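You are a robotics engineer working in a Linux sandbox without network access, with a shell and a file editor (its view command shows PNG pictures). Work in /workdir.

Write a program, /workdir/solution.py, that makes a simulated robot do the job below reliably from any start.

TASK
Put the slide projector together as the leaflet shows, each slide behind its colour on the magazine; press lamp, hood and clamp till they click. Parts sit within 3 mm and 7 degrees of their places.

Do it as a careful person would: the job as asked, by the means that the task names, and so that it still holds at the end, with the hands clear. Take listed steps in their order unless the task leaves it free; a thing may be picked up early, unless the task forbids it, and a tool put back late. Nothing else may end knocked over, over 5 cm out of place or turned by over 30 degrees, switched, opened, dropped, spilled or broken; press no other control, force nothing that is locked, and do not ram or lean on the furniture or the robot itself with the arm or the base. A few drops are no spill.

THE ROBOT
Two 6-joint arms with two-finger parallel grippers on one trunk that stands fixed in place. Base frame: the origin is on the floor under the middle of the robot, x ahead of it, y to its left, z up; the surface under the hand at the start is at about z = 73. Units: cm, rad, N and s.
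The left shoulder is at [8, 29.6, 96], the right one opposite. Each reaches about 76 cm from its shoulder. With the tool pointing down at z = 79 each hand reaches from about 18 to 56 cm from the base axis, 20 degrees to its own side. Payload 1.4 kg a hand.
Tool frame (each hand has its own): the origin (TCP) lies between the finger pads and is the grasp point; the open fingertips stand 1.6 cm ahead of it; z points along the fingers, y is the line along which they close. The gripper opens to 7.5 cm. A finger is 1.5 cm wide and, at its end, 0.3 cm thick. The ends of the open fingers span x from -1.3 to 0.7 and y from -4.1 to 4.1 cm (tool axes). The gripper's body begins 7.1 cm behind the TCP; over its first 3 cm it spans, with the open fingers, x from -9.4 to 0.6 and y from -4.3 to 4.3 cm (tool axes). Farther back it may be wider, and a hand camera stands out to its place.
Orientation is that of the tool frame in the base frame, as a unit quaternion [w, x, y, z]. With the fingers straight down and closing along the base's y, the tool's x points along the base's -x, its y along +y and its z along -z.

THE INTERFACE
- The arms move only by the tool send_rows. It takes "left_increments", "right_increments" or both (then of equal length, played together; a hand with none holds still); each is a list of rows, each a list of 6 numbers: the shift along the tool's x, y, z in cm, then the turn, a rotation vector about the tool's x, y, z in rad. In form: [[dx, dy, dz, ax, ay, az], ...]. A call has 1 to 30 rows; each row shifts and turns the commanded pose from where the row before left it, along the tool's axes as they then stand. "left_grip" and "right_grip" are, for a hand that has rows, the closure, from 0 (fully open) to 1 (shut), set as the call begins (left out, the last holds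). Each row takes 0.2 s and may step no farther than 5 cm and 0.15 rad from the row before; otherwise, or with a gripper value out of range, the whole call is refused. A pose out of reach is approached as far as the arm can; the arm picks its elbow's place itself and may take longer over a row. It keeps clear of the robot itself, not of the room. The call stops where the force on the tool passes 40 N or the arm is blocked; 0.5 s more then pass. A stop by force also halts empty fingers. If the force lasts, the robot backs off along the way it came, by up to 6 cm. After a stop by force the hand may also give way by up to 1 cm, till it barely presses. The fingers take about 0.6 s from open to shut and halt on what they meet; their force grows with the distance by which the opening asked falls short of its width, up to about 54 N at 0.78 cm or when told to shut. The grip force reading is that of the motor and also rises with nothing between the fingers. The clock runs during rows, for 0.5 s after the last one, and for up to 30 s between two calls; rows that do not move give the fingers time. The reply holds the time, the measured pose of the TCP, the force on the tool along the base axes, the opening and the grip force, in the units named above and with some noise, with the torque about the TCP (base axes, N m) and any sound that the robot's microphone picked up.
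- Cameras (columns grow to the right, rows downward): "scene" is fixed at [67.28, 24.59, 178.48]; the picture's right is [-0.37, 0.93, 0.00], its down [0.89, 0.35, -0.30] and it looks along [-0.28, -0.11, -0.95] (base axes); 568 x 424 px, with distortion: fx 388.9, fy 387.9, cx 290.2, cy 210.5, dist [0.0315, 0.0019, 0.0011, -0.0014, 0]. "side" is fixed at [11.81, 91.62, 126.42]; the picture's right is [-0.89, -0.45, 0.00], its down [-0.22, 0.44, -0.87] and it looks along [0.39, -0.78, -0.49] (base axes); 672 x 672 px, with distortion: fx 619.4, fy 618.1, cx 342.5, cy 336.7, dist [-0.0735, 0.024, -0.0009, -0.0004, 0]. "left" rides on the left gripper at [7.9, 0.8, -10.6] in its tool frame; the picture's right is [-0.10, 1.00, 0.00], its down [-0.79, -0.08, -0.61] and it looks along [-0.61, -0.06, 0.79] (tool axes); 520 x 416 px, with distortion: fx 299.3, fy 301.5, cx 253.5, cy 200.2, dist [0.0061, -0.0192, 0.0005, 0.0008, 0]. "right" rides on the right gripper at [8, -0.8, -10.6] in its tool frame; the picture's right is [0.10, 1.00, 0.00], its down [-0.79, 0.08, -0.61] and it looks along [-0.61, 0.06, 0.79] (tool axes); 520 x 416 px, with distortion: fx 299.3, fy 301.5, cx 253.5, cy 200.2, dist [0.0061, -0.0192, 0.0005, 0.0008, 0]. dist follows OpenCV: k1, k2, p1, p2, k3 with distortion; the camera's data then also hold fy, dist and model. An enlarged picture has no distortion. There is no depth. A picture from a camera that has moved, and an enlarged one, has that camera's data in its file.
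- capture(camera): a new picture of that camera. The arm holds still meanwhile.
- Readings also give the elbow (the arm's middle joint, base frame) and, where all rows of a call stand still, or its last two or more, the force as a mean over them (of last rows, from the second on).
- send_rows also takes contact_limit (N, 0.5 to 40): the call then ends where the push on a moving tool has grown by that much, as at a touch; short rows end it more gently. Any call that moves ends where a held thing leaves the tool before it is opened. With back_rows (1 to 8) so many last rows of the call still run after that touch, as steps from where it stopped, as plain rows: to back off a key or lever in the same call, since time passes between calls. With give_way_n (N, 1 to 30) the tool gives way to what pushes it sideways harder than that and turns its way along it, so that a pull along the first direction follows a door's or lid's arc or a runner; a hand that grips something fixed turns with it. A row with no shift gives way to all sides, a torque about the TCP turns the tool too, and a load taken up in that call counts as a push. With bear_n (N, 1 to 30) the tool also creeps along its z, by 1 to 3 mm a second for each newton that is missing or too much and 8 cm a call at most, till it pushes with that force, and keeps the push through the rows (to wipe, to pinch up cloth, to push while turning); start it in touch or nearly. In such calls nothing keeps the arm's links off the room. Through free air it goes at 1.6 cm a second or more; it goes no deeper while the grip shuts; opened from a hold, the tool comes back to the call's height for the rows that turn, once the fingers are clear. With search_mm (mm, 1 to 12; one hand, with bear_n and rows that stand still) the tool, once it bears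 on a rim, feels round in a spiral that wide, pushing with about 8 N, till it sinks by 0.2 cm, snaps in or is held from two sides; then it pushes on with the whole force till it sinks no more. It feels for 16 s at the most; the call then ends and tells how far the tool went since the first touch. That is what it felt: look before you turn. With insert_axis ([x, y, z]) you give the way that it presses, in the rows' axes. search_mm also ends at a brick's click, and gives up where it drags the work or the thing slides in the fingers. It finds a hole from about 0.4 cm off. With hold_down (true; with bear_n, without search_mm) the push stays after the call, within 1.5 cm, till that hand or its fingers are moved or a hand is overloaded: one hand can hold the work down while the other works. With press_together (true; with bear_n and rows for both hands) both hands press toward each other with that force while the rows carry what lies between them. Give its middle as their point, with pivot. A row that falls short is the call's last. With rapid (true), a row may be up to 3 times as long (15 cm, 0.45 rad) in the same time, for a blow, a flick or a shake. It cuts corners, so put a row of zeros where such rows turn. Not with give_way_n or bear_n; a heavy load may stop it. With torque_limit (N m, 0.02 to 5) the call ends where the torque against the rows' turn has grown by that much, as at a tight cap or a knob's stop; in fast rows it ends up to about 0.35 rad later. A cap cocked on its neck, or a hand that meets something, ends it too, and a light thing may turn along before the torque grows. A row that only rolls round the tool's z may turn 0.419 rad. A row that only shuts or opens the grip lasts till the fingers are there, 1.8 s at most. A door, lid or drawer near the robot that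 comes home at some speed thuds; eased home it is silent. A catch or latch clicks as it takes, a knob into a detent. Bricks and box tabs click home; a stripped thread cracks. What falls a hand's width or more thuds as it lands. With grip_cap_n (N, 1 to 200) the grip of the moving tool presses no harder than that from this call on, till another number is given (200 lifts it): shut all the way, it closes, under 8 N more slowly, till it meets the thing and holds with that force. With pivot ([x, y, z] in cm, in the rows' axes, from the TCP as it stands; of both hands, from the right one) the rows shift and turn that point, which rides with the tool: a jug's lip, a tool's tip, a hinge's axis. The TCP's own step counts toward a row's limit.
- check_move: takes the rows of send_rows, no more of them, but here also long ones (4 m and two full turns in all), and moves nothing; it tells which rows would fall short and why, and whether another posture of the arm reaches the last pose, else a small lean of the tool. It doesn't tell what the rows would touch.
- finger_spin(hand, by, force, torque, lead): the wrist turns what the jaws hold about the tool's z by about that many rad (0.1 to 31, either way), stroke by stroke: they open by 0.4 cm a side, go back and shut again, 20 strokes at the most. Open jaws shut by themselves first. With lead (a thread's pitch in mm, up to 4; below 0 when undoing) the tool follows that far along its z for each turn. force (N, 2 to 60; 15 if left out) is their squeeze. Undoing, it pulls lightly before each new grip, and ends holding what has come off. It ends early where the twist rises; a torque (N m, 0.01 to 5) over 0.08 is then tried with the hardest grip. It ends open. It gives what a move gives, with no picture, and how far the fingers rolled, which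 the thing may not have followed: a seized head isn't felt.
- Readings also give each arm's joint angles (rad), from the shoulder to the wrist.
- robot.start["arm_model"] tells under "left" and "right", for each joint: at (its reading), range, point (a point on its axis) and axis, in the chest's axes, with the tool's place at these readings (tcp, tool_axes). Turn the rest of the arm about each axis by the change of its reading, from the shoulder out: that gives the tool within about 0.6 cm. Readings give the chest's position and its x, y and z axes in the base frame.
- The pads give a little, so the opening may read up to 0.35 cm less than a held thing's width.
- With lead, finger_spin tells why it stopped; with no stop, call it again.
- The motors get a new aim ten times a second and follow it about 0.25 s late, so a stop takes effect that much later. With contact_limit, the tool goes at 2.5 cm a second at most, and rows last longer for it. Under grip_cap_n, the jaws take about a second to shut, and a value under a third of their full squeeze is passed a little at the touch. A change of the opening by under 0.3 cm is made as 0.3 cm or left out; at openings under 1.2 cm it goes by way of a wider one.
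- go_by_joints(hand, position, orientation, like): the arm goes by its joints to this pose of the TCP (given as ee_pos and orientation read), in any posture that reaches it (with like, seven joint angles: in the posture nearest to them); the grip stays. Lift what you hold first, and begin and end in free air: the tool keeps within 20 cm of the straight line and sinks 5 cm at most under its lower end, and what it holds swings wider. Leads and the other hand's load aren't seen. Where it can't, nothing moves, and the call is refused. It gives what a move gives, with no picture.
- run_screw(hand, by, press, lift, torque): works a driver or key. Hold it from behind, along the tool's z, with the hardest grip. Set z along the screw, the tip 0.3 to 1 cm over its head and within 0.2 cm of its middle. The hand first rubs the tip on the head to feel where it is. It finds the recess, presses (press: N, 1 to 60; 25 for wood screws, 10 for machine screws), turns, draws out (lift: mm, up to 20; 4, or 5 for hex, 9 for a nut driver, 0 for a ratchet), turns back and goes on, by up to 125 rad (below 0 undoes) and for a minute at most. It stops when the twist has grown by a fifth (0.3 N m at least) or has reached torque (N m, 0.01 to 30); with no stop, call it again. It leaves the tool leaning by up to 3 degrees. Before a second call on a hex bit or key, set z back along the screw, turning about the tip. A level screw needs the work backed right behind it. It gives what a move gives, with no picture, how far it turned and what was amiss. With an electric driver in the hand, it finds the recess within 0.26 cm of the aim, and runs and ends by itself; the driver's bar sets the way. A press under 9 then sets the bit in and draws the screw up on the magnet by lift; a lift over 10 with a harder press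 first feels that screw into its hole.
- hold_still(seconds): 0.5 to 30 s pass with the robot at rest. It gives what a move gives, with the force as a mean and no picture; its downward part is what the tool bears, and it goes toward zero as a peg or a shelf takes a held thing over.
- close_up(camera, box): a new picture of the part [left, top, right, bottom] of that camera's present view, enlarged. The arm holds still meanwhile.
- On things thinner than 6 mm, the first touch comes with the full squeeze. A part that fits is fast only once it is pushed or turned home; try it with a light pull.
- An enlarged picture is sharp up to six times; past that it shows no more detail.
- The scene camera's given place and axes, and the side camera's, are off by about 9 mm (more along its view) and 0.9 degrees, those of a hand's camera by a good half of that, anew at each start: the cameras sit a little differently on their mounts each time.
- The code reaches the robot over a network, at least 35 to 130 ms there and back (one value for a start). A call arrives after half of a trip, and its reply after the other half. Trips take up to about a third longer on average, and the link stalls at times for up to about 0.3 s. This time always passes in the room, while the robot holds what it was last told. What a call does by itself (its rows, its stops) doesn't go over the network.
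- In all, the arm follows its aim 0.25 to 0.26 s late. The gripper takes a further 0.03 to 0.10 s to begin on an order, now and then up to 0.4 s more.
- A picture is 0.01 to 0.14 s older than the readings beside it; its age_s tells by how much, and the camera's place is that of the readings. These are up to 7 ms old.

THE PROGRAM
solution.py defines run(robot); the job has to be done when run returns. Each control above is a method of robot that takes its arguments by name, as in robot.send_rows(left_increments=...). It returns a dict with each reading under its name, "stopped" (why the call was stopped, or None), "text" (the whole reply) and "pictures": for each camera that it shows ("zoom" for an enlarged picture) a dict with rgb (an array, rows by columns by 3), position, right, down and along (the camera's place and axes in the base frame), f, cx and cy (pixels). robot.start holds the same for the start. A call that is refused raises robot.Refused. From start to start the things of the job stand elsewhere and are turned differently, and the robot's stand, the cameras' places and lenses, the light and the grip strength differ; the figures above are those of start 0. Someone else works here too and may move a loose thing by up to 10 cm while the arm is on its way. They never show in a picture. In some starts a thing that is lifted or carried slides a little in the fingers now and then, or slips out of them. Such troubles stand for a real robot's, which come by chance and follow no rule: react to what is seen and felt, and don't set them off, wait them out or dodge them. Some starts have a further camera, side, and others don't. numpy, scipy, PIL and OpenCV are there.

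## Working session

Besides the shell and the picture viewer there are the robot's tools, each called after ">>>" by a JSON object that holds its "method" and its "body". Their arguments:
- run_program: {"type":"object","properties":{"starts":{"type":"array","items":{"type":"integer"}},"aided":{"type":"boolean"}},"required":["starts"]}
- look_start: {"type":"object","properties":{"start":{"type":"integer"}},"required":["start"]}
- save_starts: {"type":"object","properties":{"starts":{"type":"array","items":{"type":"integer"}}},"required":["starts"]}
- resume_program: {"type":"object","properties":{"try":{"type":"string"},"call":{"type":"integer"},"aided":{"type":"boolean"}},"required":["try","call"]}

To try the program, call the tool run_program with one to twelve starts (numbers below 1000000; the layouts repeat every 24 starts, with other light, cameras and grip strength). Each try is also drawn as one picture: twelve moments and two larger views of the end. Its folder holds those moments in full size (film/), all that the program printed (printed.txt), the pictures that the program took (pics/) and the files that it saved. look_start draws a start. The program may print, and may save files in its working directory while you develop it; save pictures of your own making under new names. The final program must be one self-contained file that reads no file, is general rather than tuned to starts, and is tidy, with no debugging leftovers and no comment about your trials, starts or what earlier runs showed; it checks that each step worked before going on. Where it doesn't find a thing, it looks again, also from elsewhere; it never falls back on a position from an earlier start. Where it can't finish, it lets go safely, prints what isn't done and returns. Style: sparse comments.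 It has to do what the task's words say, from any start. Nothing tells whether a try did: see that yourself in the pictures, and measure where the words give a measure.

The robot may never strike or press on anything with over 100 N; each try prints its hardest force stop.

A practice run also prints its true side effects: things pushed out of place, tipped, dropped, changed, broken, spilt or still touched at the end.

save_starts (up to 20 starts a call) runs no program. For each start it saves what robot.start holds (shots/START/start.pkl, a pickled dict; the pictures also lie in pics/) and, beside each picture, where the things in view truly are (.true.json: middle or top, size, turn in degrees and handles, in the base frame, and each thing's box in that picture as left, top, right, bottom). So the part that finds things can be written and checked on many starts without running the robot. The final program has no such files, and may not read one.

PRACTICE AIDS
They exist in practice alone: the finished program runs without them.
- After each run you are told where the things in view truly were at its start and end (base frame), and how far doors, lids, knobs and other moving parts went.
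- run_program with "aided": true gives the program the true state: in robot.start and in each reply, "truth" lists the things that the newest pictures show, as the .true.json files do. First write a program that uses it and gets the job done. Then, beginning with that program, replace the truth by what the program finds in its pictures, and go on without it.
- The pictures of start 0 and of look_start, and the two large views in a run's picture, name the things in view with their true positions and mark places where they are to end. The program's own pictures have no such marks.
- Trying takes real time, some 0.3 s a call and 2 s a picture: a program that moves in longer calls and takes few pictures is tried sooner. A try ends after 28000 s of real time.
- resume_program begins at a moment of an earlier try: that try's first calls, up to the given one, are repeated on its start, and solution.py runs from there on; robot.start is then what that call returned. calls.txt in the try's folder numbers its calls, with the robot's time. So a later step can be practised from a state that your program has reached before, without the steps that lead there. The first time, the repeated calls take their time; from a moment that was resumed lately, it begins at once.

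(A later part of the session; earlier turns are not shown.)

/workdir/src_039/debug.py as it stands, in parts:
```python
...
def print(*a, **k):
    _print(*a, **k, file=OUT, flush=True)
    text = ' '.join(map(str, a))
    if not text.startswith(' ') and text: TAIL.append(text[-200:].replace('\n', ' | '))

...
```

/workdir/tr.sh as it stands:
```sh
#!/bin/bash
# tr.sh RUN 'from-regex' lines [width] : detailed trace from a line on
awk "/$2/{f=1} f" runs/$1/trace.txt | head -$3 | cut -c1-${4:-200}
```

```bash
cd /workdir; sed -n 255,306p src/plan.py; cat tt.sh; cat brief.sh; cat resume.py | head -60
```

```text
        free = clearance(T, points, 0.55, scene) > 0
        T, room = (T[free], room[free]) if radius <= size + 0.1 else (T, room + free * (room >= radius - size - 1.1))
    spots, chosen = T[:, :3, 3], []
    reaches = [reach_to(arm, spots) for arm in world.arms]
    for reach, count in zip([*reaches, np.maximum(*reaches)], (8, 16, 19)):
        for P in spots[np.argsort(np.maximum(reach - 50, 0) ** 2 / 25 + np.maximum(34 - reach, 0) + 0.08 * np.linalg.norm(spots - thing.centre, axis=1) - room)]:
            if len(chosen) < count and all(np.linalg.norm(P - Q) > 5 for Q in chosen):
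                chosen.append(P)
    return chosen


def rests(world, thing, scene):
    """Stations at which a part can be put down to be taken anew."""
    kind, model, skin, out = thing.kind, thing.model, thing.model.skin(0.8), []
    for P in free_spots(world, thing, scene):
        poses = np.array([resting(model, (heading @ S)[:3, :3], P) for S in STANDS[kind] for heading in spins(EZ, 18)])
        room = clearance(raised(poses, 1.0 * EZ), skin, 0.8, scene)
        far = 0.015 * np.linalg.norm(P - thing.centre) + 1.0 * (P[2] > TOP + BOARD + 1)
        for T in poses[room > 0]:
            if (world.level(apply(T, 0.3 * model.centre + 0.7 * model.corners)) == P[2]).all():
                out.append(Station(kind, [T @ S for S in twists(kind)], extra=far))
    for name, place, half, stop in HOLDERS:
        if name in world.things and kind in PLATES and 0.06 < half - model.high[0, 0] < 0.2:
            T = world[name].pose @ shift(place)
            if clearance(raised(T, 1.0 * EZ), skin, 0.5, world.scene([thing, world[name]]))[0] > 0:
                out += [Station(kind, [T @ S], DROP_GAP, 0.5 + (name == 'projector'), world[name], (stop,)) for S in SQUARE]
    return out


class Move:
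    """One pick and place: the arm, the grasp, the two stations and the cost of all that is still to do."""

    def __init__(self, a, g, first, second, cost):
        self.a, self.g, self.first, self.second, self.cost = a, g, first, second, cost


class Stroke(Move):
    """A move in which the fingertips, bearing down with some force or none, lead a part along a way."""

    def __init__(self, a, first, end, cost, way, force):
        super().__init__(a, 0, first, end, cost)
        self.way, self.force = way, force


def cheapest(cost):
    return np.unravel_index(cost.argmin(), cost.shape)


def shortlist(grasps, stations, ends):
    """For each turn of the tool, the grasps that best suit a way of resting together with another one or with an end."""
    ways = {tuple(s.poses[0][2, :3].round(1)): s for s in stations}.values()
    T = [s.poses[:, None] @ grasps.poses for s in ways]
#!/bin/bash
# tt.sh RUN 'from-regex' lines : compact detailed trace
./tr.sh $1 "$2" $3 400 | grep -v 'feel left' | sed 's/  */ /g; s/ [a-z ]*[?!]* [0-9.]*\/[0-9]*\/c[0-9]* d=[0-9.,]*;//g' | cut -c1-${4:-150}
#!/bin/bash
# brief.sh RUN [from-regex]
awk "/${2:-.}/{f=1} f" runs/$1/trace.txt | grep -v '^    ' | grep -v '^  \(approach\|close_on\|set_in\|post_w\|open_and\|\*\|press\|in_seat False \[ *[0-9][0-9]\|stock\)' | awk '{k=$1 $2 $3; if (k!=p) print; p=k}' | cut -c1-170
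# python resume.py RUN n [bodyfile]: builds a dev solution that goes on from call n of RUN with the beliefs of that moment; the body defines go(self)
import sys, os, pickle, base64, zlib, subprocess, numpy as np
def dump(job):
    W = job.world; key = {W.overhead: 'overhead', **{a: a.side for a in W.arms}, **{a.camera: a.side + ' cam' for a in W.arms}, **{t: t.name for t in W.things.values()}}
    return dict(cov=W.filter.cov, blocks={key[o]: k for o, k in W.filter.blocks.items() if o in key}, overhead=W.overhead.local, outline=W.outline, looks=W.looks,
                arms=[dict(error=a.error, aim=a.aim, rests=a.rests, width=a.width, read=a.read, opening=a.opening, cam=a.camera.local) for a in W.arms],
                things=[(t.name, t.local, key.get(t.parent), t.seen) for t in W.things.values()], done=job.done, clicked=job.clicked, pulls=job.pulls)
LOAD = '''
def load_state(job, S):
    W = job.world; W.filter.cov, W.overhead.local, W.outline, W.looks = S['cov'], S['overhead'], S['outline'], S['looks']
    for a, d in zip(W.arms, S['arms']):
        a.error, a.aim, a.rests, a.width, a.opening, a.camera.local = d['error'], d['aim'], d['rests'], d['width'], d['opening'], d['cam']; a.set(d['read'])
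    W.things = {n: Thing(n, T) for n, T, _, _ in S['things']}
    key = {'overhead': W.overhead, **{a.side: a for a in W.arms}, **{a.side + ' cam': a.camera for a in W.arms}, **W.things}
    for n, _, p, s in S['things']: W[n].parent, W[n].seen = key.get(p), s
    W.filter.blocks = {key[n]: k for n, k in S['blocks'].items()}
    job.done, job.clicked, job.pulls = S['done'], S['clicked'], S['pulls']
    return job
'''
def state(run, n):
    f = f'/workdir/runs/{run}/state{n}.pkl'
    if not os.path.exists(f):
        from replay import replay
        from dev import loadlog
        ns, job = replay(f'/workdir/runs/{run}', n); S = dump(job); S['start'] = loadlog(f'/workdir/runs/{run}')[0][2]
        for c, p in S['start']['pictures'].items(): p['rgb'] = np.zeros(job.robot.start['pictures'][c]['rgb'].shape, np.uint8)
        pickle.dump(S, open(f, 'wb'))
    return pickle.load(open(f, 'rb'))
def job_at(run, n, ns):
    S = state(run, n); exec(LOAD, ns)
    return ns['load_state'](ns['Job'](type('R', (), {'start': S['start']})), S)
if __name__ == '__main__':
    run, n = sys.argv[1], int(sys.argv[2]); S = state(run, n)
    body = open(sys.argv[3]).read() if len(sys.argv) > 3 else 'def go(self):\n    self.fit_part(next(n for n in SEATS if n not in self.done))\n'
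    open('x.py', 'w').write(f'''
import base64, zlib
S = pickle.loads(zlib.decompress(base64.b64decode({base64.b64encode(zlib.compress(pickle.dumps(S)))!r})))
{LOAD}
{body}
_init = Job.__init__
def init(self, robot):
    robot.start = S['start']; robot.last = {{'clock': 0}}; _init(self, robot); load_state(self, S)
Job.__init__, Job.assemble = init, go
''')
    subprocess.run(['./build.sh', 'dev', 'x.py'])
```

```bash
cd /workdir; cat src/debug.py; ./tt.sh 039_start142 'shove' 14 200
```

```text
# ---- development only ----
import pickle, time, traceback
np.set_printoptions(precision=2, suppress=True, linewidth=200)

_print, OUT, TAIL = print, open('trace.txt', 'w'), []
def print(*a, **k):
    _print(*a, **k, file=OUT, flush=True)
    text = ' '.join(map(str, a))
    if not text.startswith(' ') and text: TAIL.append(text[-200:].replace('\n', ' | '))

class Logged:
    def __init__(self, robot):
        self.robot, self.start, self.Refused, self.n, self.last = robot, robot.start, robot.Refused, 0, robot.start
        self.add('start', {}, robot.start)
    def add(self, name, args, r):
        d = {k: v for k, v in r.items() if k != 'pictures'}
        d['pictures'] = {c: {k: v for k, v in p.items() if k != 'rgb'} for c, p in r.get('pictures', {}).items()}
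        if not REPLAY:
            with open('log.pkl', 'ab') as f:
                pickle.dump((name, args, d), f)
    def __getattr__(self, name):
        def call(**k):
            self.n += 1
            r = getattr(self.robot, name)(**k)
            self.add(name, k, r); self.last = r if 'clock' in r else self.last
            if name == 'send_rows':
                h = 'left' if 'left_increments' in k else 'right'
                extra = [l[:230] for l in r['text'].split('\n') if not l.startswith(('left_', 'right_', 'clock', 'chest', 'left joints allow', 'right joints allow'))]
                print(f"    #{self.n} t={r['clock']} {h[0]} n={len(k[h + '_increments'])} {r[h + '_ee_pos']} F{r[h + '_wrist_force']} op={r[h + '_opening']}/{r[h + '_grasp_force']}", r['stopped'] or '', *extra)
            return r
        return call

def traced(cls, name, show, after=None):
    plain = getattr(cls, name)
    def wrapper(self, *a, **k):
        text = show(self, *a, **k)
        if text: print(text)
        out = plain(self, *a, **k)
        if after: print(after(self, out, *a, **k))
        return out
    setattr(cls, name, wrapper)

_confirm = World.confirm
def confirm(self, view, camera, thing, suspect=False):
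    before, rel = thing.local, inv(camera.pose) @ thing.pose
    r = _confirm(self, view, camera, thing, suspect)
    d = difference(inv(camera.pose) @ thing.pose, rel)
    print(f"{'  *' if suspect else '   '}{thing.name[:9]}{'' if r.good else '?' if r.fair else '!!'} {r.support:.2f}/{r.count}/c{r.cost:.0f} d={np.linalg.norm(d[:3]):.2f},{np.degrees(np.linalg.norm(d[3:])):.1f}", end='\n' if suspect else ';')
    return r
World.confirm = confirm
def note_view(self, view):
    if not REPLAY:
        with open('views.pkl', 'ab') as f:
            pickle.dump((LOG.n, view.pose, {n: t.pose for n, t in self.things.items()}, [(a.pose, a.opening) for a in self.arms]), f)
_observe = World.observe
def observe(self, view, camera, focus=None):
    print(f'    @{LOG.n} {camera.parent.side[0] if camera.parent else "top"}', end='')
    r = _observe(self, view, camera, focus)
    if not focus: print()
    note_view(self, view)
    return r
World.observe = observe
_stock = World.take_stock
def take_stock(self, survey, fitted=()):
    before = {n: t.centre for n, t in self.things.items()}
    print(f'  stock @{LOG.n}')
    _stock(self, survey, fitted)
    note_view(self, survey.view)
    if not REPLAY: cv2.imwrite(f'stock{LOG.n}.jpg', survey.view.rgb[:, :, ::-1]); pickle.dump((survey.view.f, survey.view.c), open(f'stock{LOG.n}.pkl', 'wb'))
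    news = [f'{n}{t.centre.round(1)}' for n, t in self.things.items() if before and (n not in before or np.linalg.norm(before[n] - t.centre) > 1)]
    print(('' if before else ' ') + 'found', *news, 'missing', [n for n in (*SEATS, *LABELS, 'projector', 'slide tray', 'optics tray', 'leaflet') if n not in self.things])
World.take_stock = take_stock
def shown(plan):
    def wrapper(world, thing, *a):
        t = time.process_time(); m = plan(world, thing, *a)
        tilt = lambda st: np.degrees(np.arccos(-st.tool(m.a, m.g)[0][2, 2])) if hasattr(st, 'best') and np.isfinite(m.cost) else 0
        if isinstance(m, Stroke): print(f'  plan stroke {"LR"[m.a]} {m.way[-1]} F={m.force} tilt {tilt(m.first):.0f} cost={m.cost:.2f} {time.process_time() - t:.1f}s'); return m
        k = m.first.best[m.a, m.g] if hasattr(m.first, 'best') else 0
        print(f"  {plan.__name__} {'LR'[m.a]} g={m.g} w={m.first.grasps.widths[m.g]:.2f} cost={m.cost:.2f} skew={np.degrees(m.first.skews[k]):.0f} tilts {tilt(m.first):.0f}>{tilt(m.second):.0f}", '' if not a or m.second is a[0] else f'via {m.second.poses[0][:3, 3]} up {m.second.poses[0][2, :3]}', f'{time.process_time() - t:.1f}s')
        return m
    return wrapper
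plan_pick, plan_place, plan_haul = map(shown, (plan_pick, plan_place, plan_haul))
for _n in ('approach', 'close_on', 'open_and_leave', 'post_witness', 'set_in', 'search', 'finish'):
    traced(Job, _n, lambda self, *a, _n=_n, **k: f'  {_n} (call {LOG.n})')
traced(Job, 'shove', lambda self, t, m: f'shove {t.name} F={m.force} {t.centre.round(1)} to {m.second.centre.round(1)} by {np.degrees(difference(m.second.pose, t.pose)[5]):.0f}')
traced(Job, 'press', lambda self, *a: '  press', lambda self, out, t, c: f'  clicked {out}' if out else f'no click {t.name}')
traced(Job, 'in_seat', lambda self, *a: '', lambda self, out, t, p=0: f'  in_seat {out} {self.misfit(t)} {(inv(self.world[self.seats[t.name].holder].pose) @ t.pose)[:3, 3]}')
traced(Job, 'read_labels', lambda self: '  labels', lambda self, out: f'  labels {list(self.seats)[9:]}')
traced(Job, 'fit_part', lambda self, name: f' == {name} (call {LOG.n}, t={LOG.last["clock"]})')
_feel = Body.feel
def feel(self, arm, T):
    _feel(self, arm, T)
    if self.load(arm): print('    feel left', (arm.pose - T)[:3, 3])
Body.feel = feel
_bear = Body.bear
def bear(self, arm, T, force, *a):
    _bear(self, arm, T, force, *a)
    print('    bear', (arm.pose - T)[:3, 3], np.degrees(difference(arm.pose, T)[3:]).round(1))
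Body.bear = bear

_run, REPLAY = run, False
def run(robot):
    global LOG
    LOG = Logged(robot)
    try:
        _run(LOG)
    except Exception:
        print(traceback.format_exc())
    print(f'cpu {time.process_time():.0f} calls {LOG.n}')
    OUT.close()
    _print(*TAIL[:-3][:8], *TAIL[-3:], sep='\n')
shove lens F=3.5 [77.3 -7.7 75.2] to [ 72.8 -15.5 75.2] by 0
 #304 t=622.2 r n=8 [72.28, -7.81, 88.38] F[-0.3, 0.4, 0.2] op=4.0/0.1 
 #305 t=627.0 r n=21 [74.48, -7.1, 79.71] F[4.6, 1.6, -0.7] op=3.7/0.0 
 #306 t=633.5 r n=30 [69.15, -14.23, 75.4] F[2.3, 1.4, -0.6] op=3.7/0.1 
 #307 t=634.7 r n=3 [68.58, -15.25, 75.37] F[1.4, 1.7, 0.2] op=3.7/0.0 
 #308 t=635.7 r n=2 [68.63, -15.13, 75.46] F[-0.9, -0.3, -0.6] op=3.7/0.2 heard: thud
 #309 t=639.0 r n=14 [68.41, -15.2, 85.94] F[0.0, 0.8, -0.9] op=3.7/0.0 
 #310 t=645.0 r n=27 [14.6, -60.71, 101.32] F[0.0, 0.7, -0.4] op=3.7/0.0 
 stock @319
 *slide tra 0.72/568/c2 d=3.71,8.6
 *optics tr 0.74/495/c0 d=0.01,0.0
 *projector 0.53/635/c0 d=0.01,0.0
found slide tray[ 58.3 -31.8 74.7] red[ 46.6 -24.4 76.3] orange[ 47. -27.4 76.3] yellow[ 47.4 -30.3 76.3] green[ 47.9 -33.3 76.3] blue[ 48.3 -36.3 76.3] purple[ 48.7 -39.2 76.3] white[ 49.1 -42.2 76.3
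 in_seat False [ 24.44 -4.21 122.19] [10.9 28.37 2.09]
```

```bash
cd /workdir; ls runs/039_start142 runs/039_start142/film; ./brief.sh 039_start142 '== lens' | head -70
```

```text
runs/039_start142:
calls.txt
film
film.png
log.pkl
pics
printed.txt
solution.py
stock11.jpg
stock11.pkl
stock188.jpg
stock188.pkl
stock319.jpg
stock319.pkl
stock348.jpg
stock348.pkl
stock381.jpg
stock381.pkl
stock414.jpg
stock414.pkl
stock447.jpg
stock447.pkl
stock490.jpg
stock490.pkl
trace.txt
views.pkl

runs/039_start142/film:
00_0s.png
01_36s.png
02_76s.png
03_135s.png
04_204s.png
05_289s.png
06_400s.png
07_555s.png
08_705s.png
09_835s.png
10_956s.png
11_1087s.png
 == lens (call 299, t=604.8)
  plan stroke R [-4.5  -7.79  0.  ] F=3.5 tilt 60 cost=8.84 1.0s
shove lens F=3.5 [77.3 -7.7 75.2] to [ 72.8 -15.5  75.2] by 0
found slide tray[ 58.3 -31.8  74.7] red[ 46.6 -24.4  76.3] orange[ 47.  -27.4  76.3] yellow[ 47.4 -30.3  76.3] green[ 47.9 -33.3  76.3] blue[ 48.3 -36.3  76.3] purple[ 48
  plan_pick L g=0 w=3.82 cost=inf skew=0 tilts 0>0  0.7s
  plan stroke R [-0.69 -3.94  0.  ] F=3.5 tilt 65 cost=15.63 0.7s
  plan_haul R g=25 w=0.80 cost=1.85 skew=0 tilts 15>15 via [47.34 -4.12 73.  ] up [-0.  0.  1.] 0.0s
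  plan_pick L g=0 w=3.82 cost=inf skew=0 tilts 0>0  0.7s
there is no way to take the lens
found missing []
  plan_pick L g=0 w=3.82 cost=inf skew=0 tilts 0>0  0.7s
  plan stroke R [-1.39 -7.88  0.  ] F=3.5 tilt 65 cost=13.35 0.9s
  plan_haul R g=118 w=0.80 cost=1.29 skew=0 tilts 15>15 via [46.18 -3.31 73.  ] up [-0. -0.  1.] 0.0s
  plan_pick L g=0 w=3.82 cost=inf skew=0 tilts 0>0  0.7s
there is no way to take the lens
found missing []
  plan_pick L g=0 w=3.82 cost=inf skew=0 tilts 0>0  0.7s
  plan stroke R [-1.74 -9.85  0.  ] F=3.5 tilt 65 cost=9.98 0.9s
  plan_haul R g=167 w=0.80 cost=1.05 skew=0 tilts 23>23 via [45.75 -3.23 73.01] up [-0.  0.  1.] 0.0s
  plan_pick L g=0 w=3.82 cost=inf skew=0 tilts 0>0  0.7s
there is no way to take the lens
found missing []
  plan_pick L g=0 w=3.82 cost=inf skew=0 tilts 0>0  0.7s
  plan stroke R [-0.35 -1.97  0.  ] F=3.5 tilt 65 cost=16.23 0.7s
  plan_haul R g=25 w=0.80 cost=0.80 skew=0 tilts 15>15 via [47.29 -1.15 73.01] up [-0.  0.  1.] 0.0s
  plan stroke R [-0.69 -3.94  0.  ] F=3.5 tilt 65 cost=14.31 0.9s
shove lens F=3.5 [77.  -8.7 75.1] to [ 76.3 -12.7  75.1] by 0
found lens[ 76.3 -12.   75.1] missing []
  plan_pick R g=415 w=4.36 cost=4.01 skew=0 tilts 57>53  0.3s
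  plan_pick R g=681 w=4.30 cost=5.41 skew=0 tilts 55>53  0.3s
  plan_place R g=0 w=4.27 cost=0.69 skew=0 tilts 0>52  0.2s
  in_seat True [ 0.02 -0.02  0.51] [8.98 3.98 6.28]
 == clamp (call 476, t=976.6)
  plan_pick R g=1208 w=0.70 cost=6.81 skew=0 tilts 9>8 via [ 43.33 -21.86  74.23] up [-1.  0.  0.] 1.4s
the clamp is not where it was
found missing ['clamp']
  search (call 490)
the clamp is nowhere to be seen
  finish (call 531)
Not done: clamp, magazine, red, orange, yellow, green, blue, purple, white
cpu 114 calls 532
```

```bash
cd /workdir; python - <<'E'
import cv2, numpy as np
a=cv2.imread('runs/039_start142/stock188.jpg'); b=cv2.imread('runs/039_start142/stock319.jpg')
print(a.shape)
def crop(a):
    g=a.sum(2)>0
    ys,xs=np.nonzero(g); return a[ys.min():ys.max(), xs.min():xs.max()]
a,b=crop(a),crop(b)
print(a.shape)
c=np.vstack([a,b]); s=1100/c.shape[1]
cv2.imwrite('v/a.png', cv2.resize(c,None,fx=s,fy=s,interpolation=cv2.INTER_AREA))
E
```

```text
(1306, 1164, 3)
(1305, 1163, 3)
```

View /workdir/v/a.png

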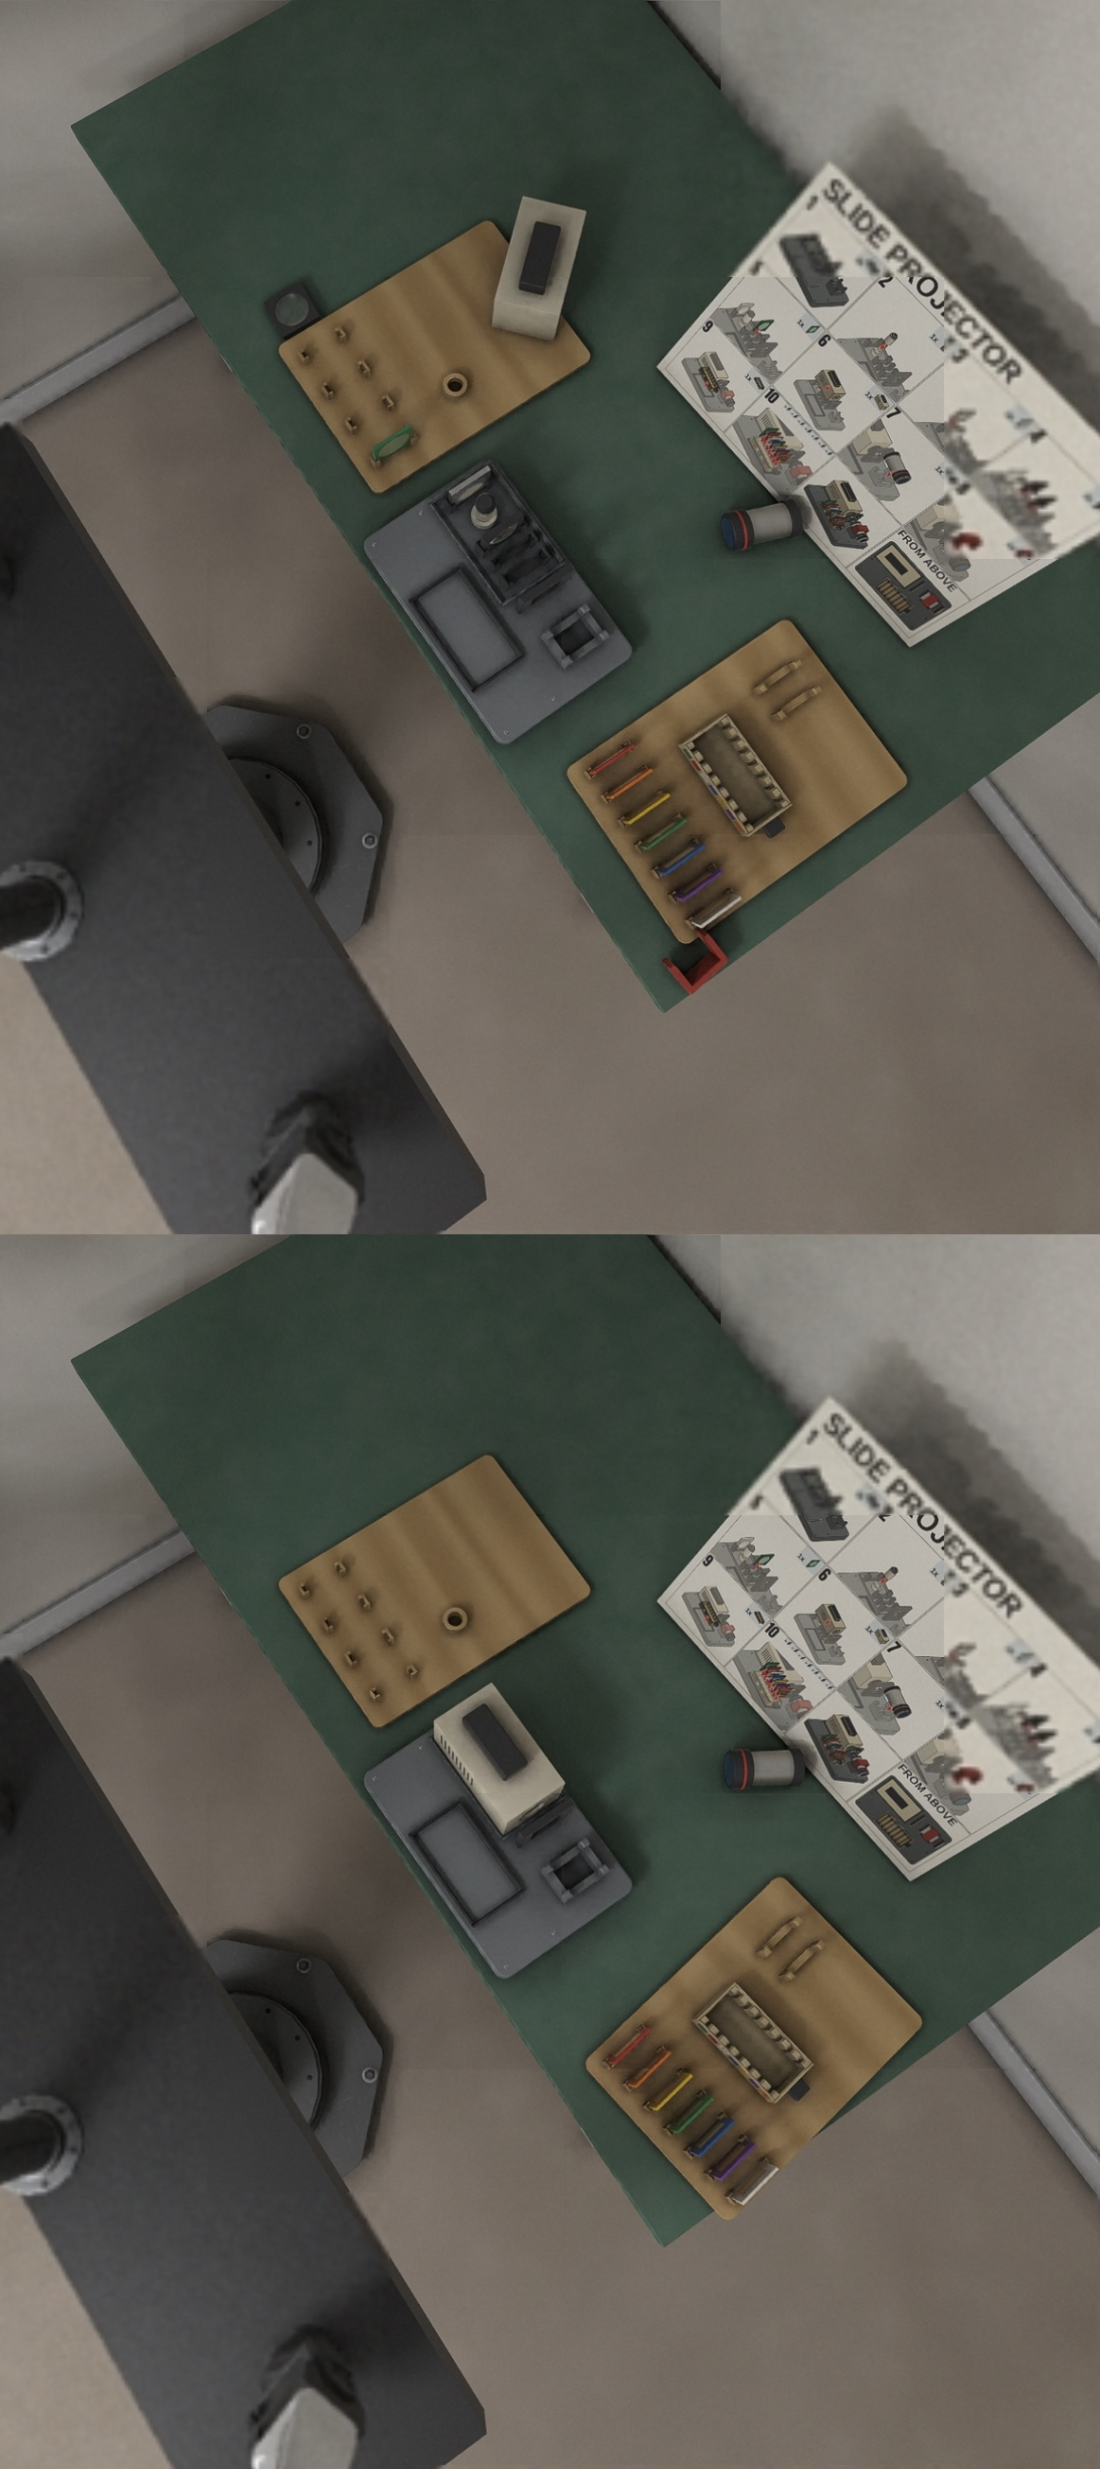

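```bash
cd /workdir; for f in runs/0[23][0-9]_*/trace.txt; do if grep -q '^shove lens' $f; then echo $f; grep -A7 '^shove lens' $f | grep -v '^--' | grep 'shove\|#' | sed 's/  */ /g' | cut -c1-100 | grep -v 'n=2[4-9] \[1' | head -14; grep '^found lens' $f | cut -c1-40 | head -3; fi; done 2>/dev/null | head -120
```

```text
runs/030_start118/trace.txt
shove lens F=3.5 [77.8 -6.7 75.2] to [ 76.4 -14.6 75.2] by 0
 #340 t=747.1 r n=8 [72.25, -7.95, 88.14] F[-1.6, -1.9, -0.3] op=4.01/0.1 
 #341 t=751.9 r n=21 [74.62, -7.02, 79.8] F[-4.9, -0.8, 1.1] op=3.7/0.0 
 #342 t=758.4 r n=30 [73.32, -14.48, 78.69] F[2.0, 1.4, 1.9] op=3.65/0.5 
 #343 t=759.2 r n=1 [73.28, -14.9, 78.63] F[1.2, 1.6, 1.0] op=3.67/0.6 
 #344 t=760.7 r n=4 [73.41, -14.78, 79.03] F[3.1, 0.6, -1.7] op=3.65/0.1 
 #345 t=763.9 r n=13 [73.31, -14.82, 87.85] F[-3.8, -1.1, 0.6] op=3.65/0.1 
found lens[ 76.6 -13.7  75. ] missing []
runs/039_start142/trace.txt
shove lens F=3.5 [77.3 -7.7 75.2] to [ 72.8 -15.5 75.2] by 0
 #304 t=622.2 r n=8 [72.28, -7.81, 88.38] F[-0.3, 0.4, 0.2] op=4.0/0.1 
 #305 t=627.0 r n=21 [74.48, -7.1, 79.71] F[4.6, 1.6, -0.7] op=3.7/0.0 
 #306 t=633.5 r n=30 [69.15, -14.23, 75.4] F[2.3, 1.4, -0.6] op=3.7/0.1 
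 #307 t=634.7 r n=3 [68.58, -15.25, 75.37] F[1.4, 1.7, 0.2] op=3.7/0.0 
 #308 t=635.7 r n=2 [68.63, -15.13, 75.46] F[-0.9, -0.3, -0.6] op=3.7/0.2 heard: thud
 #309 t=639.0 r n=14 [68.41, -15.2, 85.94] F[0.0, 0.8, -0.9] op=3.7/0.0 
shove lens F=3.5 [77. -8.7 75.1] to [ 76.3 -12.7 75.1] by 0
 #433 t=884.6 r n=9 [71.52, -7.54, 90.81] F[-1.2, 0.0, 0.1] op=4.02/0.0 
 #434 t=890.0 r n=23 [73.99, -7.12, 79.36] F[4.1, 0.9, -2.0] op=3.41/0.0 
 #435 t=895.0 r n=22 [73.68, -11.11, 78.7] F[1.1, 2.0, 1.8] op=3.42/0.3 
 #436 t=896.9 r n=5 [73.77, -10.96, 79.01] F[3.8, 0.7, -0.2] op=3.41/0.1 
 #437 t=900.4 r n=15 [73.75, -11.09, 89.45] F[-0.1, -0.4, -1.3] op=3.41/0.1 
found lens[ 76.3 -12.   75.1] missing []
```

```bash
cd /workdir; grep -l 'F=3.5\|F=2.5' runs/*/trace.txt; for f in $(grep -l 'F=3.5\|F=2.5' runs/*/trace.txt); do echo $f; grep '^shove l\|^found l\|^push l\|^drag l' $f | cut -c1-100 | head; done; cat t4.py; cat all24.sh
```

```text
runs/027_start70/trace.txt
runs/028_start85/trace.txt
runs/030_start118/trace.txt
runs/039_start142/trace.txt
runs/027_start70/trace.txt
found lens[78.1 -8.  75. ] missing []
found lens[78.5 -8.  76.7] missing []
found lens[78.1 -8.  75.1] missing []
found lens[78.1 -8.  75. ] missing []
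found lens[55.6  5.8 79.8] missing []
found lens[78.5 -8.1 76.6] missing []
runs/028_start85/trace.txt
runs/030_start118/trace.txt
shove lens F=3.5 [77.8 -6.7 75.2] to [ 76.4 -14.6  75.2] by 0
found lens[ 76.6 -13.7  75. ] missing []
runs/039_start142/trace.txt
shove lens F=3.5 [77.3 -7.7 75.2] to [ 72.8 -15.5  75.2] by 0
shove lens F=3.5 [77.  -8.7 75.1] to [ 76.3 -12.7  75.1] by 0
found lens[ 76.3 -12.   75.1] missing []
from lib import *
import time
def world_of(s):
    D,out=pickle.load(open(f'v/det{s}.pkl','rb')); W=World(startof(s)); W.outline=out
    for n,T in D.items(): W.put(n,T,spread(.1,1))
    for n in ('mirror','filter',*LABELS): W[n].parent=Place(np.eye(4))
    return W
def seats(W):
    P=W['projector'].pose; M=P@shift(*WELL,DECK)
    return [(n,P@s.pose,s.stops) for n,s in SEATS.items()]+[(c,M@shift(1.5*(k-3),0,2.875),(2.7,)) for k,c in enumerate(LABELS)]
def runplan(W,only=None):
    line=''; tot=0
    for n,G,stops in seats(W):
        t=W[n]; goal=Station(t.kind,[G@S for S in ALIKE[t.kind]],DROP_GAP,stops=stops)
        if n in LABELS[1:-1] or (only and n not in only): t.local=G; continue
        m=plan_pick(W,t,goal,0)
        if not np.isfinite(m.cost):
            new=lambda: Station(t.kind,[dict((a,b) for a,b,_ in seats(W))[n]@S for S in ALIKE[t.kind]],DROP_GAP,stops=stops)
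            step=plan_pull(W,[],lambda: np.isfinite(plan_pick(W,t,new(),0).cost))
            if step is not None: W['projector'].local=raised(W['projector'].local,step); goal=new(); m=plan_pick(W,t,goal,0); line+=f' pull{step[:2]}'
        for _ in range(3):
            if isinstance(m,Stroke): line+=f' drag{m.force:.0f}N{np.linalg.norm(m.way[-1]):.0f}cm/{np.degrees(np.arccos(-m.first.tool(m.a,0)[0][2,2])):.0f}/{m.cost:.1f}'; t.local=m.second.pose; m=plan_pick(W,t,goal,0)
        tot+=min(m.cost,20)
        if isinstance(m,Stroke): line+=' STILL'
        elif np.isfinite(m.cost):
            k=m.first.best[m.a,m.g]
            if m.cost>3 or line[-20:].count('drag') or m.second is not goal: line+=f" {n[:4]}{'' if m.second is goal else '*'}{'~' if m.first.skews[k] else '!' if m.first.extra[k] else ''}{m.cost:.1f}"
        else: line+=f" {n[:4].upper()}:"+('s' if not np.isfinite(m.first.cost.min()) else '')+('g' if not np.isfinite(goal.cost.min()) else '')
        t.local=G
    return line,tot
if __name__=='__main__':
  for s in map(int,sys.argv[1:]):
        t0=time.time(); W=world_of(s); P=W['projector']
        X=float(os.environ.get('X',99)); edge=W.outline[:,0].min()
        d=0*max(X-P.local[0,3], edge+1-apply(P.pose,P.model.points)[:,0].min())
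        P.local=shift(min(d,0),0,0)@P.local
        step=plan_pull(W,[]); txt=''
        if step is not None:
            h=plan_haul(W,step,0); txt=f"pull {step[:2]} {'LR'[h.a]} w={h.first.grasps.widths[h.g]} c={h.cost:.1f} tilt={np.degrees(np.arccos(-h.first.tool(h.a,h.g)[0][2,2])):.0f} |"
            if np.isfinite(h.cost): P.local=raised(P.local,step)
        line,tot=runplan(W); print(s,f'x={P.local[0,3]:.0f}',txt,line,f'{time.time()-t0:.0f}s',flush=True)
export OMP_NUM_THREADS=1 OPENBLAS_NUM_THREADS=1
python $1 $(seq 0 11) > v/o1.txt 2>&1 & python $1 $(seq 12 23) > v/o2.txt 2>&1; wait; cat v/o1.txt v/o2.txt
```

```bash
cd /workdir; for s in 134 136 138; do echo "--- $s"; ./brief.sh 039_start$s '== hood' | awk '/== lens/{exit} {print}' | cut -c1-140; done
```

```text
--- 134
 == hood (call 192, t=389.8)
  plan_pick L g=0 w=2.90 cost=inf skew=0 tilts 0>0  0.5s
  plan_pick L g=224 w=2.90 cost=4.58 skew=0 tilts 23>23 via [41. 10. 73.] up [0. 0. 1.] 0.3s
  plan_haul L g=202 w=0.80 cost=0.47 skew=0 tilts 30>30 via [45.46 -7.03 73.01] up [-0.  0.  1.] 0.0s
  plan_pick L g=0 w=2.90 cost=inf skew=0 tilts 0>0  0.5s
there is no way to take the hood
found missing []
  plan_pick L g=0 w=2.90 cost=inf skew=0 tilts 0>0  0.5s
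there is no way to take the hood
found missing []
  plan_pick L g=0 w=2.90 cost=inf skew=0 tilts 0>0  0.5s
there is no way to take the hood
found missing []
  plan_pick L g=226 w=2.90 cost=8.89 skew=0 tilts 30>30 via [59.  36.  73.8] up [0. 0. 1.] 0.3s
  plan_place L g=0 w=2.95 cost=8.36 skew=0 tilts 0>30 via [59.  36.  73.8] up [0. 0. 1.] 0.2s
  plan_pick L g=105 w=2.90 cost=4.77 skew=0 tilts 15>15 via [43. 50. 73.] up [0. 0. 1.] 0.2s
  plan_place L g=0 w=2.95 cost=4.18 skew=0 tilts 0>15 via [43. 50. 73.] up [0. 0. 1.] 0.2s
  plan_pick L g=60 w=2.90 cost=0.26 skew=0 tilts 8>7  0.0s
  plan_place L g=0 w=2.95 cost=0.04 skew=0 tilts 0>8  0.0s
  in_seat True [0.14 0.31 2.63] [-5.37  4.03  3.31]
no click hood
  in_seat True [0.21 0.32 2.4 ] [-5.31  4.04  3.32]
no click hood
  plan_pick R g=60 w=2.90 cost=0.23 skew=0 tilts 10>7  0.0s
  plan_place R g=0 w=2.95 cost=0.01 skew=0 tilts 0>8  0.0s
  in_seat True [0.06 0.14 0.15] [-5.76  3.97  3.14]
  clicked True
  in_seat True [0.07 0.05 0.38] [-5.75  3.92  3.05]
--- 136
 == hood (call 290, t=575.1)
  plan stroke L [ -2.86 -10.88   0.  ] F=0.0 tilt 55 cost=5.38 1.3s
shove hood F=0.0 [65.5 31.4 78. ] to [61.1 23.1 78. ] by -18
found hood[65.4 21.6 77.5] missing []
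  plan stroke L [-0.71 11.23  0.  ] F=0.0 tilt 50 cost=6.09 1.3s
shove hood F=0.0 [65.4 21.8 77.8] to [62.6 30.7 77.8] by 18
found hood[66.7 31.2 77.5] missing []
  plan stroke L [ -2.1  -11.05   0.  ] F=0.0 tilt 55 cost=6.60 1.1s
shove hood F=0.0 [66.5 31.2 77.8] to [62.7 22.6 77.8] by -18
found hood[66.2 21.5 77.5] missing []
  plan_pick L g=204 w=2.90 cost=5.30 skew=36 tilts 59>60  0.1s
  plan_place L g=0 w=2.98 cost=0.91 skew=0 tilts 0>63  0.0s
  in_seat True [0.03 0.14 0.54] [-5.74  3.99  3.14]
  clicked True
  in_seat True [0.09 0.01 0.4 ] [-5.77  4.04  3.01]
--- 138
 == hood (call 252, t=520.5)
  plan stroke L [  1.  -11.2   0. ] F=0.0 tilt 50 cost=8.59 1.0s
shove hood F=0.0 [70.4 46.2 78.1] to [69.1 36.9 78.1] by -18
found hood[73.  37.1 77.6] missing []
  plan_pick L g=589 w=2.90 cost=11.87 skew=48 tilts 66>67 via [45. 62. 73.] up [0. 0. 1.] 1.0s
  plan stroke L [-1.39  8.16  0.  ] F=0.0 tilt 55 cost=11.96 1.1s
shove hood F=0.0 [73.  37.2 77.7] to [73.4 43.7 77.7] by -12
found hood[74.  43.1 77.5] missing []
  plan_pick L g=274 w=2.90 cost=10.97 skew=-36 tilts 67>68 via [58.99 50.   73.8 ] up [0. 0. 1.] 1.0s
the fingers did not close on the hood
found missing []
  plan_pick L g=274 w=2.90 cost=10.91 skew=-36 tilts 67>68 via [58.99 50.   73.8 ] up [0. 0. 1.] 0.9s
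the fingers did not close on the hood
found missing []
  plan_pick L g=274 w=2.90 cost=10.45 skew=-36 tilts 66>68 via [58.99 50.   73.8 ] up [0. 0. 1.] 1.0s
the fingers did not close on the hood
found missing []
  plan_pick L g=274 w=2.90 cost=9.98 skew=-36 tilts 66>68 via [58.99 50.   73.8 ] up [0. 0. 1.] 1.0s
  plan_place L g=0 w=3.00 cost=4.97 skew=0 tilts 0>70 via [58.99 50.   73.8 ] up [0. 0. 1.] 0.3s
  plan_pick L g=17 w=2.90 cost=0.71 skew=0 tilts 24>22  0.0s
the fingers met something at the hood
found missing []
  plan_pick L g=17 w=2.90 cost=0.71 skew=0 tilts 22>22  0.0s
  plan_pick L g=56 w=2.90 cost=0.81 skew=0 tilts 22>22  0.0s
  plan_place L g=0 w=2.97 cost=0.23 skew=0 tilts 0>23  0.0s
  in_seat True [0.05 0.13 0.13] [-5.74  3.98  3.13]
  clicked True
  in_seat True [0.06 0.03 0.2 ] [-5.74  3.98  3.03]
```

```bash
cd /workdir; for r in runs/02[2-9]_* runs/03*; do [ -f $r/trace.txt ] && awk -v r=$r '/== hood/{f=1} /== lens/{f=0} f&&/in_seat True/{l=$0} f&&/clicked|no click/{print r, l, $0}' $r/trace.txt; done | sed 's/  */ /g; s/runs.//; s/in_seat True//' | cut -c1-90; ./tt.sh 039_start134 'plan_place L g=0 w=2.95 cost=0.04' 45 130
```

```text
022_start48  [0.06 0.16 0.41] [-5.74 4.04 3.16] clicked True
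022_start49  [0.09 0.15 0.41] [-5.82 4.03 3.15] clicked True
022_start50  [0.05 0.18 0.22] [-5.7 3.96 3.18] clicked True
022_start52  [0.04 0.13 0.15] [-5.74 3.98 3.13] clicked True
022_start53  [0.15 0.12 0.13] [-5.85 3.99 3.12] clicked True
022_start55  [0.07 0.12 0.39] [-5.77 4.02 3.12] clicked True
022_start56  [0.13 0.07 0.15] [-5.82 4.01 3.07] clicked True
022_start57  [0.05 0.14 0.46] [-5.76 4.01 3.14] clicked True
022_start58  [0.05 0.13 0.15] [-5.75 4.03 3.13] clicked True
022_start60  [0.02 0.14 0.16] [-5.73 4. 3.14] clicked True
023_start51  [0.16 0.09 0.23] [-5.86 4.02 3.09] clicked True
023_start63  [0.04 0.14 0.19] [-5.74 4. 3.14] clicked True
023_start64  [0.03 0.16 0.32] [-5.74 3.99 3.16] clicked True
023_start65  [0.14 0.1 0.34] [-5.84 4.01 3.1 ] clicked True
023_start68  [0.07 0.11 0.34] [-5.77 4.05 3.11] clicked True
023_start69  [0.06 0.12 0.22] [-5.78 4.01 3.12] clicked True
028_start77  [0.1 0.16 0.7 ] [-5.78 4.12 3.16] clicked True
028_start85  [0.05 0.13 0.14] [-5.76 4. 3.13] clicked True
028_start86  [0.1 0.13 0.36] [-5.81 3.99 3.13] clicked True
028_start88  [0.03 0.17 0.16] [-5.73 4.01 3.17] clicked True
028_start90  [0.08 0.18 0.56] [-5.82 4.01 3.18] clicked True
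028_start91  [0.21 0.25 4.51] [-5.89 4.47 3.26] no click hood
028_start91  [0.21 0.25 4.51] [-5.89 4.47 3.26] no click hood
028_start91  [0.1 0.1 0.27] [-5.8 3.98 3.1 ] clicked True
028_start93  [0.13 0.14 0.9 ] [-5.82 3.95 3.14] clicked True
028_start95  [0.09 0.14 0.25] [-5.8 4.03 3.14] clicked True
030_start100  [0.19 0.27 4.7 ] [-5.78 4.53 3.29] no click hood
030_start100  [0.19 0.27 4.7 ] [-5.78 4.53 3.29] no click hood
030_start100  [0.1 0.1 0.21] [-5.8 4.02 3.1 ] clicked True
030_start101  [0.09 0.11 0.16] [-5.79 4.02 3.11] clicked True
030_start102  [0.06 0.13 0.2 ] [-5.77 4. 3.13] clicked True
030_start103  [0.1 0.13 0.16] [-5.79 4.05 3.13] clicked True
030_start109  [0.04 0.14 0.22] [-5.75 3.99 3.14] clicked True
030_start110  [0.09 0.13 0.3 ] [-5.81 4. 3.13] clicked True
030_start114  [0.05 0.16 0.48] [-5.75 4. 3.16] clicked True
030_start115  [0.12 0.08 0.29] [-5.81 3.99 3.08] clicked True
030_start117  [0.2 0.3 4.56] [-5.79 4.52 3.31] no click hood
030_start117  [0.2 0.3 4.56] [-5.79 4.52 3.31] no click hood
030_start117  [0.05 0.16 0.25] [-5.76 4. 3.16] clicked True
030_start118  [0. 0.15 0.19] [-5.69 3.99 3.15] clicked True
039_start121  [0.13 0.21 0.79] [-5.87 3.98 3.21] clicked True
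039_start123  [0.05 0.18 0.09] [-5.74 3.98 3.18] clicked True
039_start125  [0.08 0.14 0.34] [-5.75 3.94 3.14] clicked True
039_start131  [0.05 0.13 0.29] [-5.75 4. 3.13] clicked True
039_start134  [0.14 0.31 2.63] [-5.37 4.03 3.31] no click hood
039_start134  [0.21 0.32 2.4 ] [-5.31 4.04 3.32] no click hood
039_start134  [0.06 0.14 0.15] [-5.76 3.97 3.14] clicked True
039_start136  [0.03 0.14 0.54] [-5.74 3.99 3.14] clicked True
039_start138  [0.05 0.13 0.13] [-5.74 3.98 3.13] clicked True
039_start140  [0.09 0.14 0.37] [-5.8 4.01 3.14] clicked True
039_start142  [0.05 0.15 0.42] [-5.75 3.96 3.15] clicked True
039_start143  [0.05 0.16 0.43] [-5.76 4.01 3.16] clicked True
 plan_place L g=0 w=2.95 cost=0.04 skew=0 tilts 0>8 0.0s
 set_in (call 295)
 #296 t=610.4 r n=30 [16.1, -60.48, 101.06] F[0.8, -0.5, 0.2] op=7.49/0.1 
 #297 t=611.4 r n=2 [14.61, -60.41, 101.36] F[0.1, 0.2, -0.4] op=7.49/0.1 
 #298 t=617.2 l n=26 [39.02, -0.85, 94.01] F[-0.9, 1.7, -1.9] op=2.95/32.0 
 post_witness (call 298)
 #299 t=622.9 r n=25 [39.03, -24.05, 90.85] F[0.4, -0.5, 0.4] op=7.49/0.2 
 @300 *hood 0.79/319/c0 d=0.00,0.1
 @301 *hood 0.75/601/c1 d=0.06,0.1
 #302 t=624.5 l n=2 [38.75, -1.06, 92.09] F[0.9, -0.7, -1.2] op=2.95/32.3 
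 #303 t=628.1 l n=15 [38.8, -1.01, 91.37] F[0.3, 0.7, -1.1] op=2.95/31.9 
 @304 *hood 0.80/319/c0 d=0.01,0.0
 @305 *hood 0.75/674/c0 d=0.03,0.0
 #306 t=631.9 l n=13 [38.79, -1.0, 89.52] F[0.7, -2.2, -0.5] op=2.95/31.6 
 #307 t=635.3 l n=14 [38.79, -1.1, 88.23] F[2.2, -2.4, -1.0] op=2.95/32.2 
 #308 t=638.3 l n=12 [38.62, -0.95, 86.49] F[0.1, 0.1, -1.2] op=2.95/31.7 
 #309 t=641.9 l n=15 [38.71, -0.99, 86.11] F[1.6, -0.8, -1.8] op=2.95/32.1 
 @310 *hood 0.80/319/c0 d=0.00,0.0
 @311 *hood 0.79/685/c0 d=0.04,0.0
 #312 t=646.0 l n=14 [38.74, -0.98, 85.87] F[0.7, -0.2, -0.8] op=2.95/31.3 
 #313 t=649.4 l n=14 [38.8, -1.16, 86.09] F[0.9, -0.7, -1.2] op=2.95/31.6 
 #314 t=652.7 l n=14 [38.89, -1.27, 85.57] F[0.1, 1.0, 2.2] op=2.95/32.4 
 open_and_leave (call 314)
 #315 t=653.5 l n=1 [38.92, -1.23, 85.61] F[0.4, -1.6, -0.1] op=2.95/31.8 
 #316 t=654.8 l n=2 [38.96, -1.26, 85.65] F[-0.6, 0.5, -0.1] op=3.56/0.0 
 #317 t=658.4 l n=15 [39.07, -1.25, 87.59] F[-0.1, -0.5, 0.6] op=3.56/0.1 
 #318 t=659.7 l n=4 [38.63, -0.96, 90.19] F[-0.5, 0.2, 0.6] op=3.56/0.2 
 @319 *hood 0.83/260/c4 d=0.46,2.8
 @320 *hood 0.76/664/c1 d=0.02,0.3
 in_seat True [0.14 0.31 2.63] [-5.37 4.03 3.31]
 press
 #321 t=665.7 l n=23 [42.19, -1.87, 89.05] F[-1.7, -0.4, -0.7] op=2.95/0.2 
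 post_witness (call 321)
 @322 *hood 0.68/292/c3 d=0.06,0.3
 #323 t=669.5 l n=15 [42.13, -2.07, 87.46] F[1.2, -0.5, 0.5] op=0.0/41.8 
 @324 *hood 0.72/288/c2 d=0.05,0.1
 #325 t=673.2 l n=14 [42.19, -2.0, 87.39] F[0.5, 0.2, 0.4] op=0.0/41.0 
 #326 t=675.4 l n=8 [42.0, -2.01, 86.87] F[0.5, 0.1, -0.1] op=0.0/41.6 
 #327 t=678.0 l n=10 [41.91, -1.99, 86.75] F[-1.8, 1.2, 5.3] op=0.0/42.0 
 #328 t=680.6 l n=10 [41.82, -2.02, 86.66] F[-0.7, 0.1, 11.7] op=0.0/41.5 
 #329 t=682.8 l n=8 [41.75, -2.09, 86.57] F[1.0, -1.5, 13.2] op=0.0/41.9 
```

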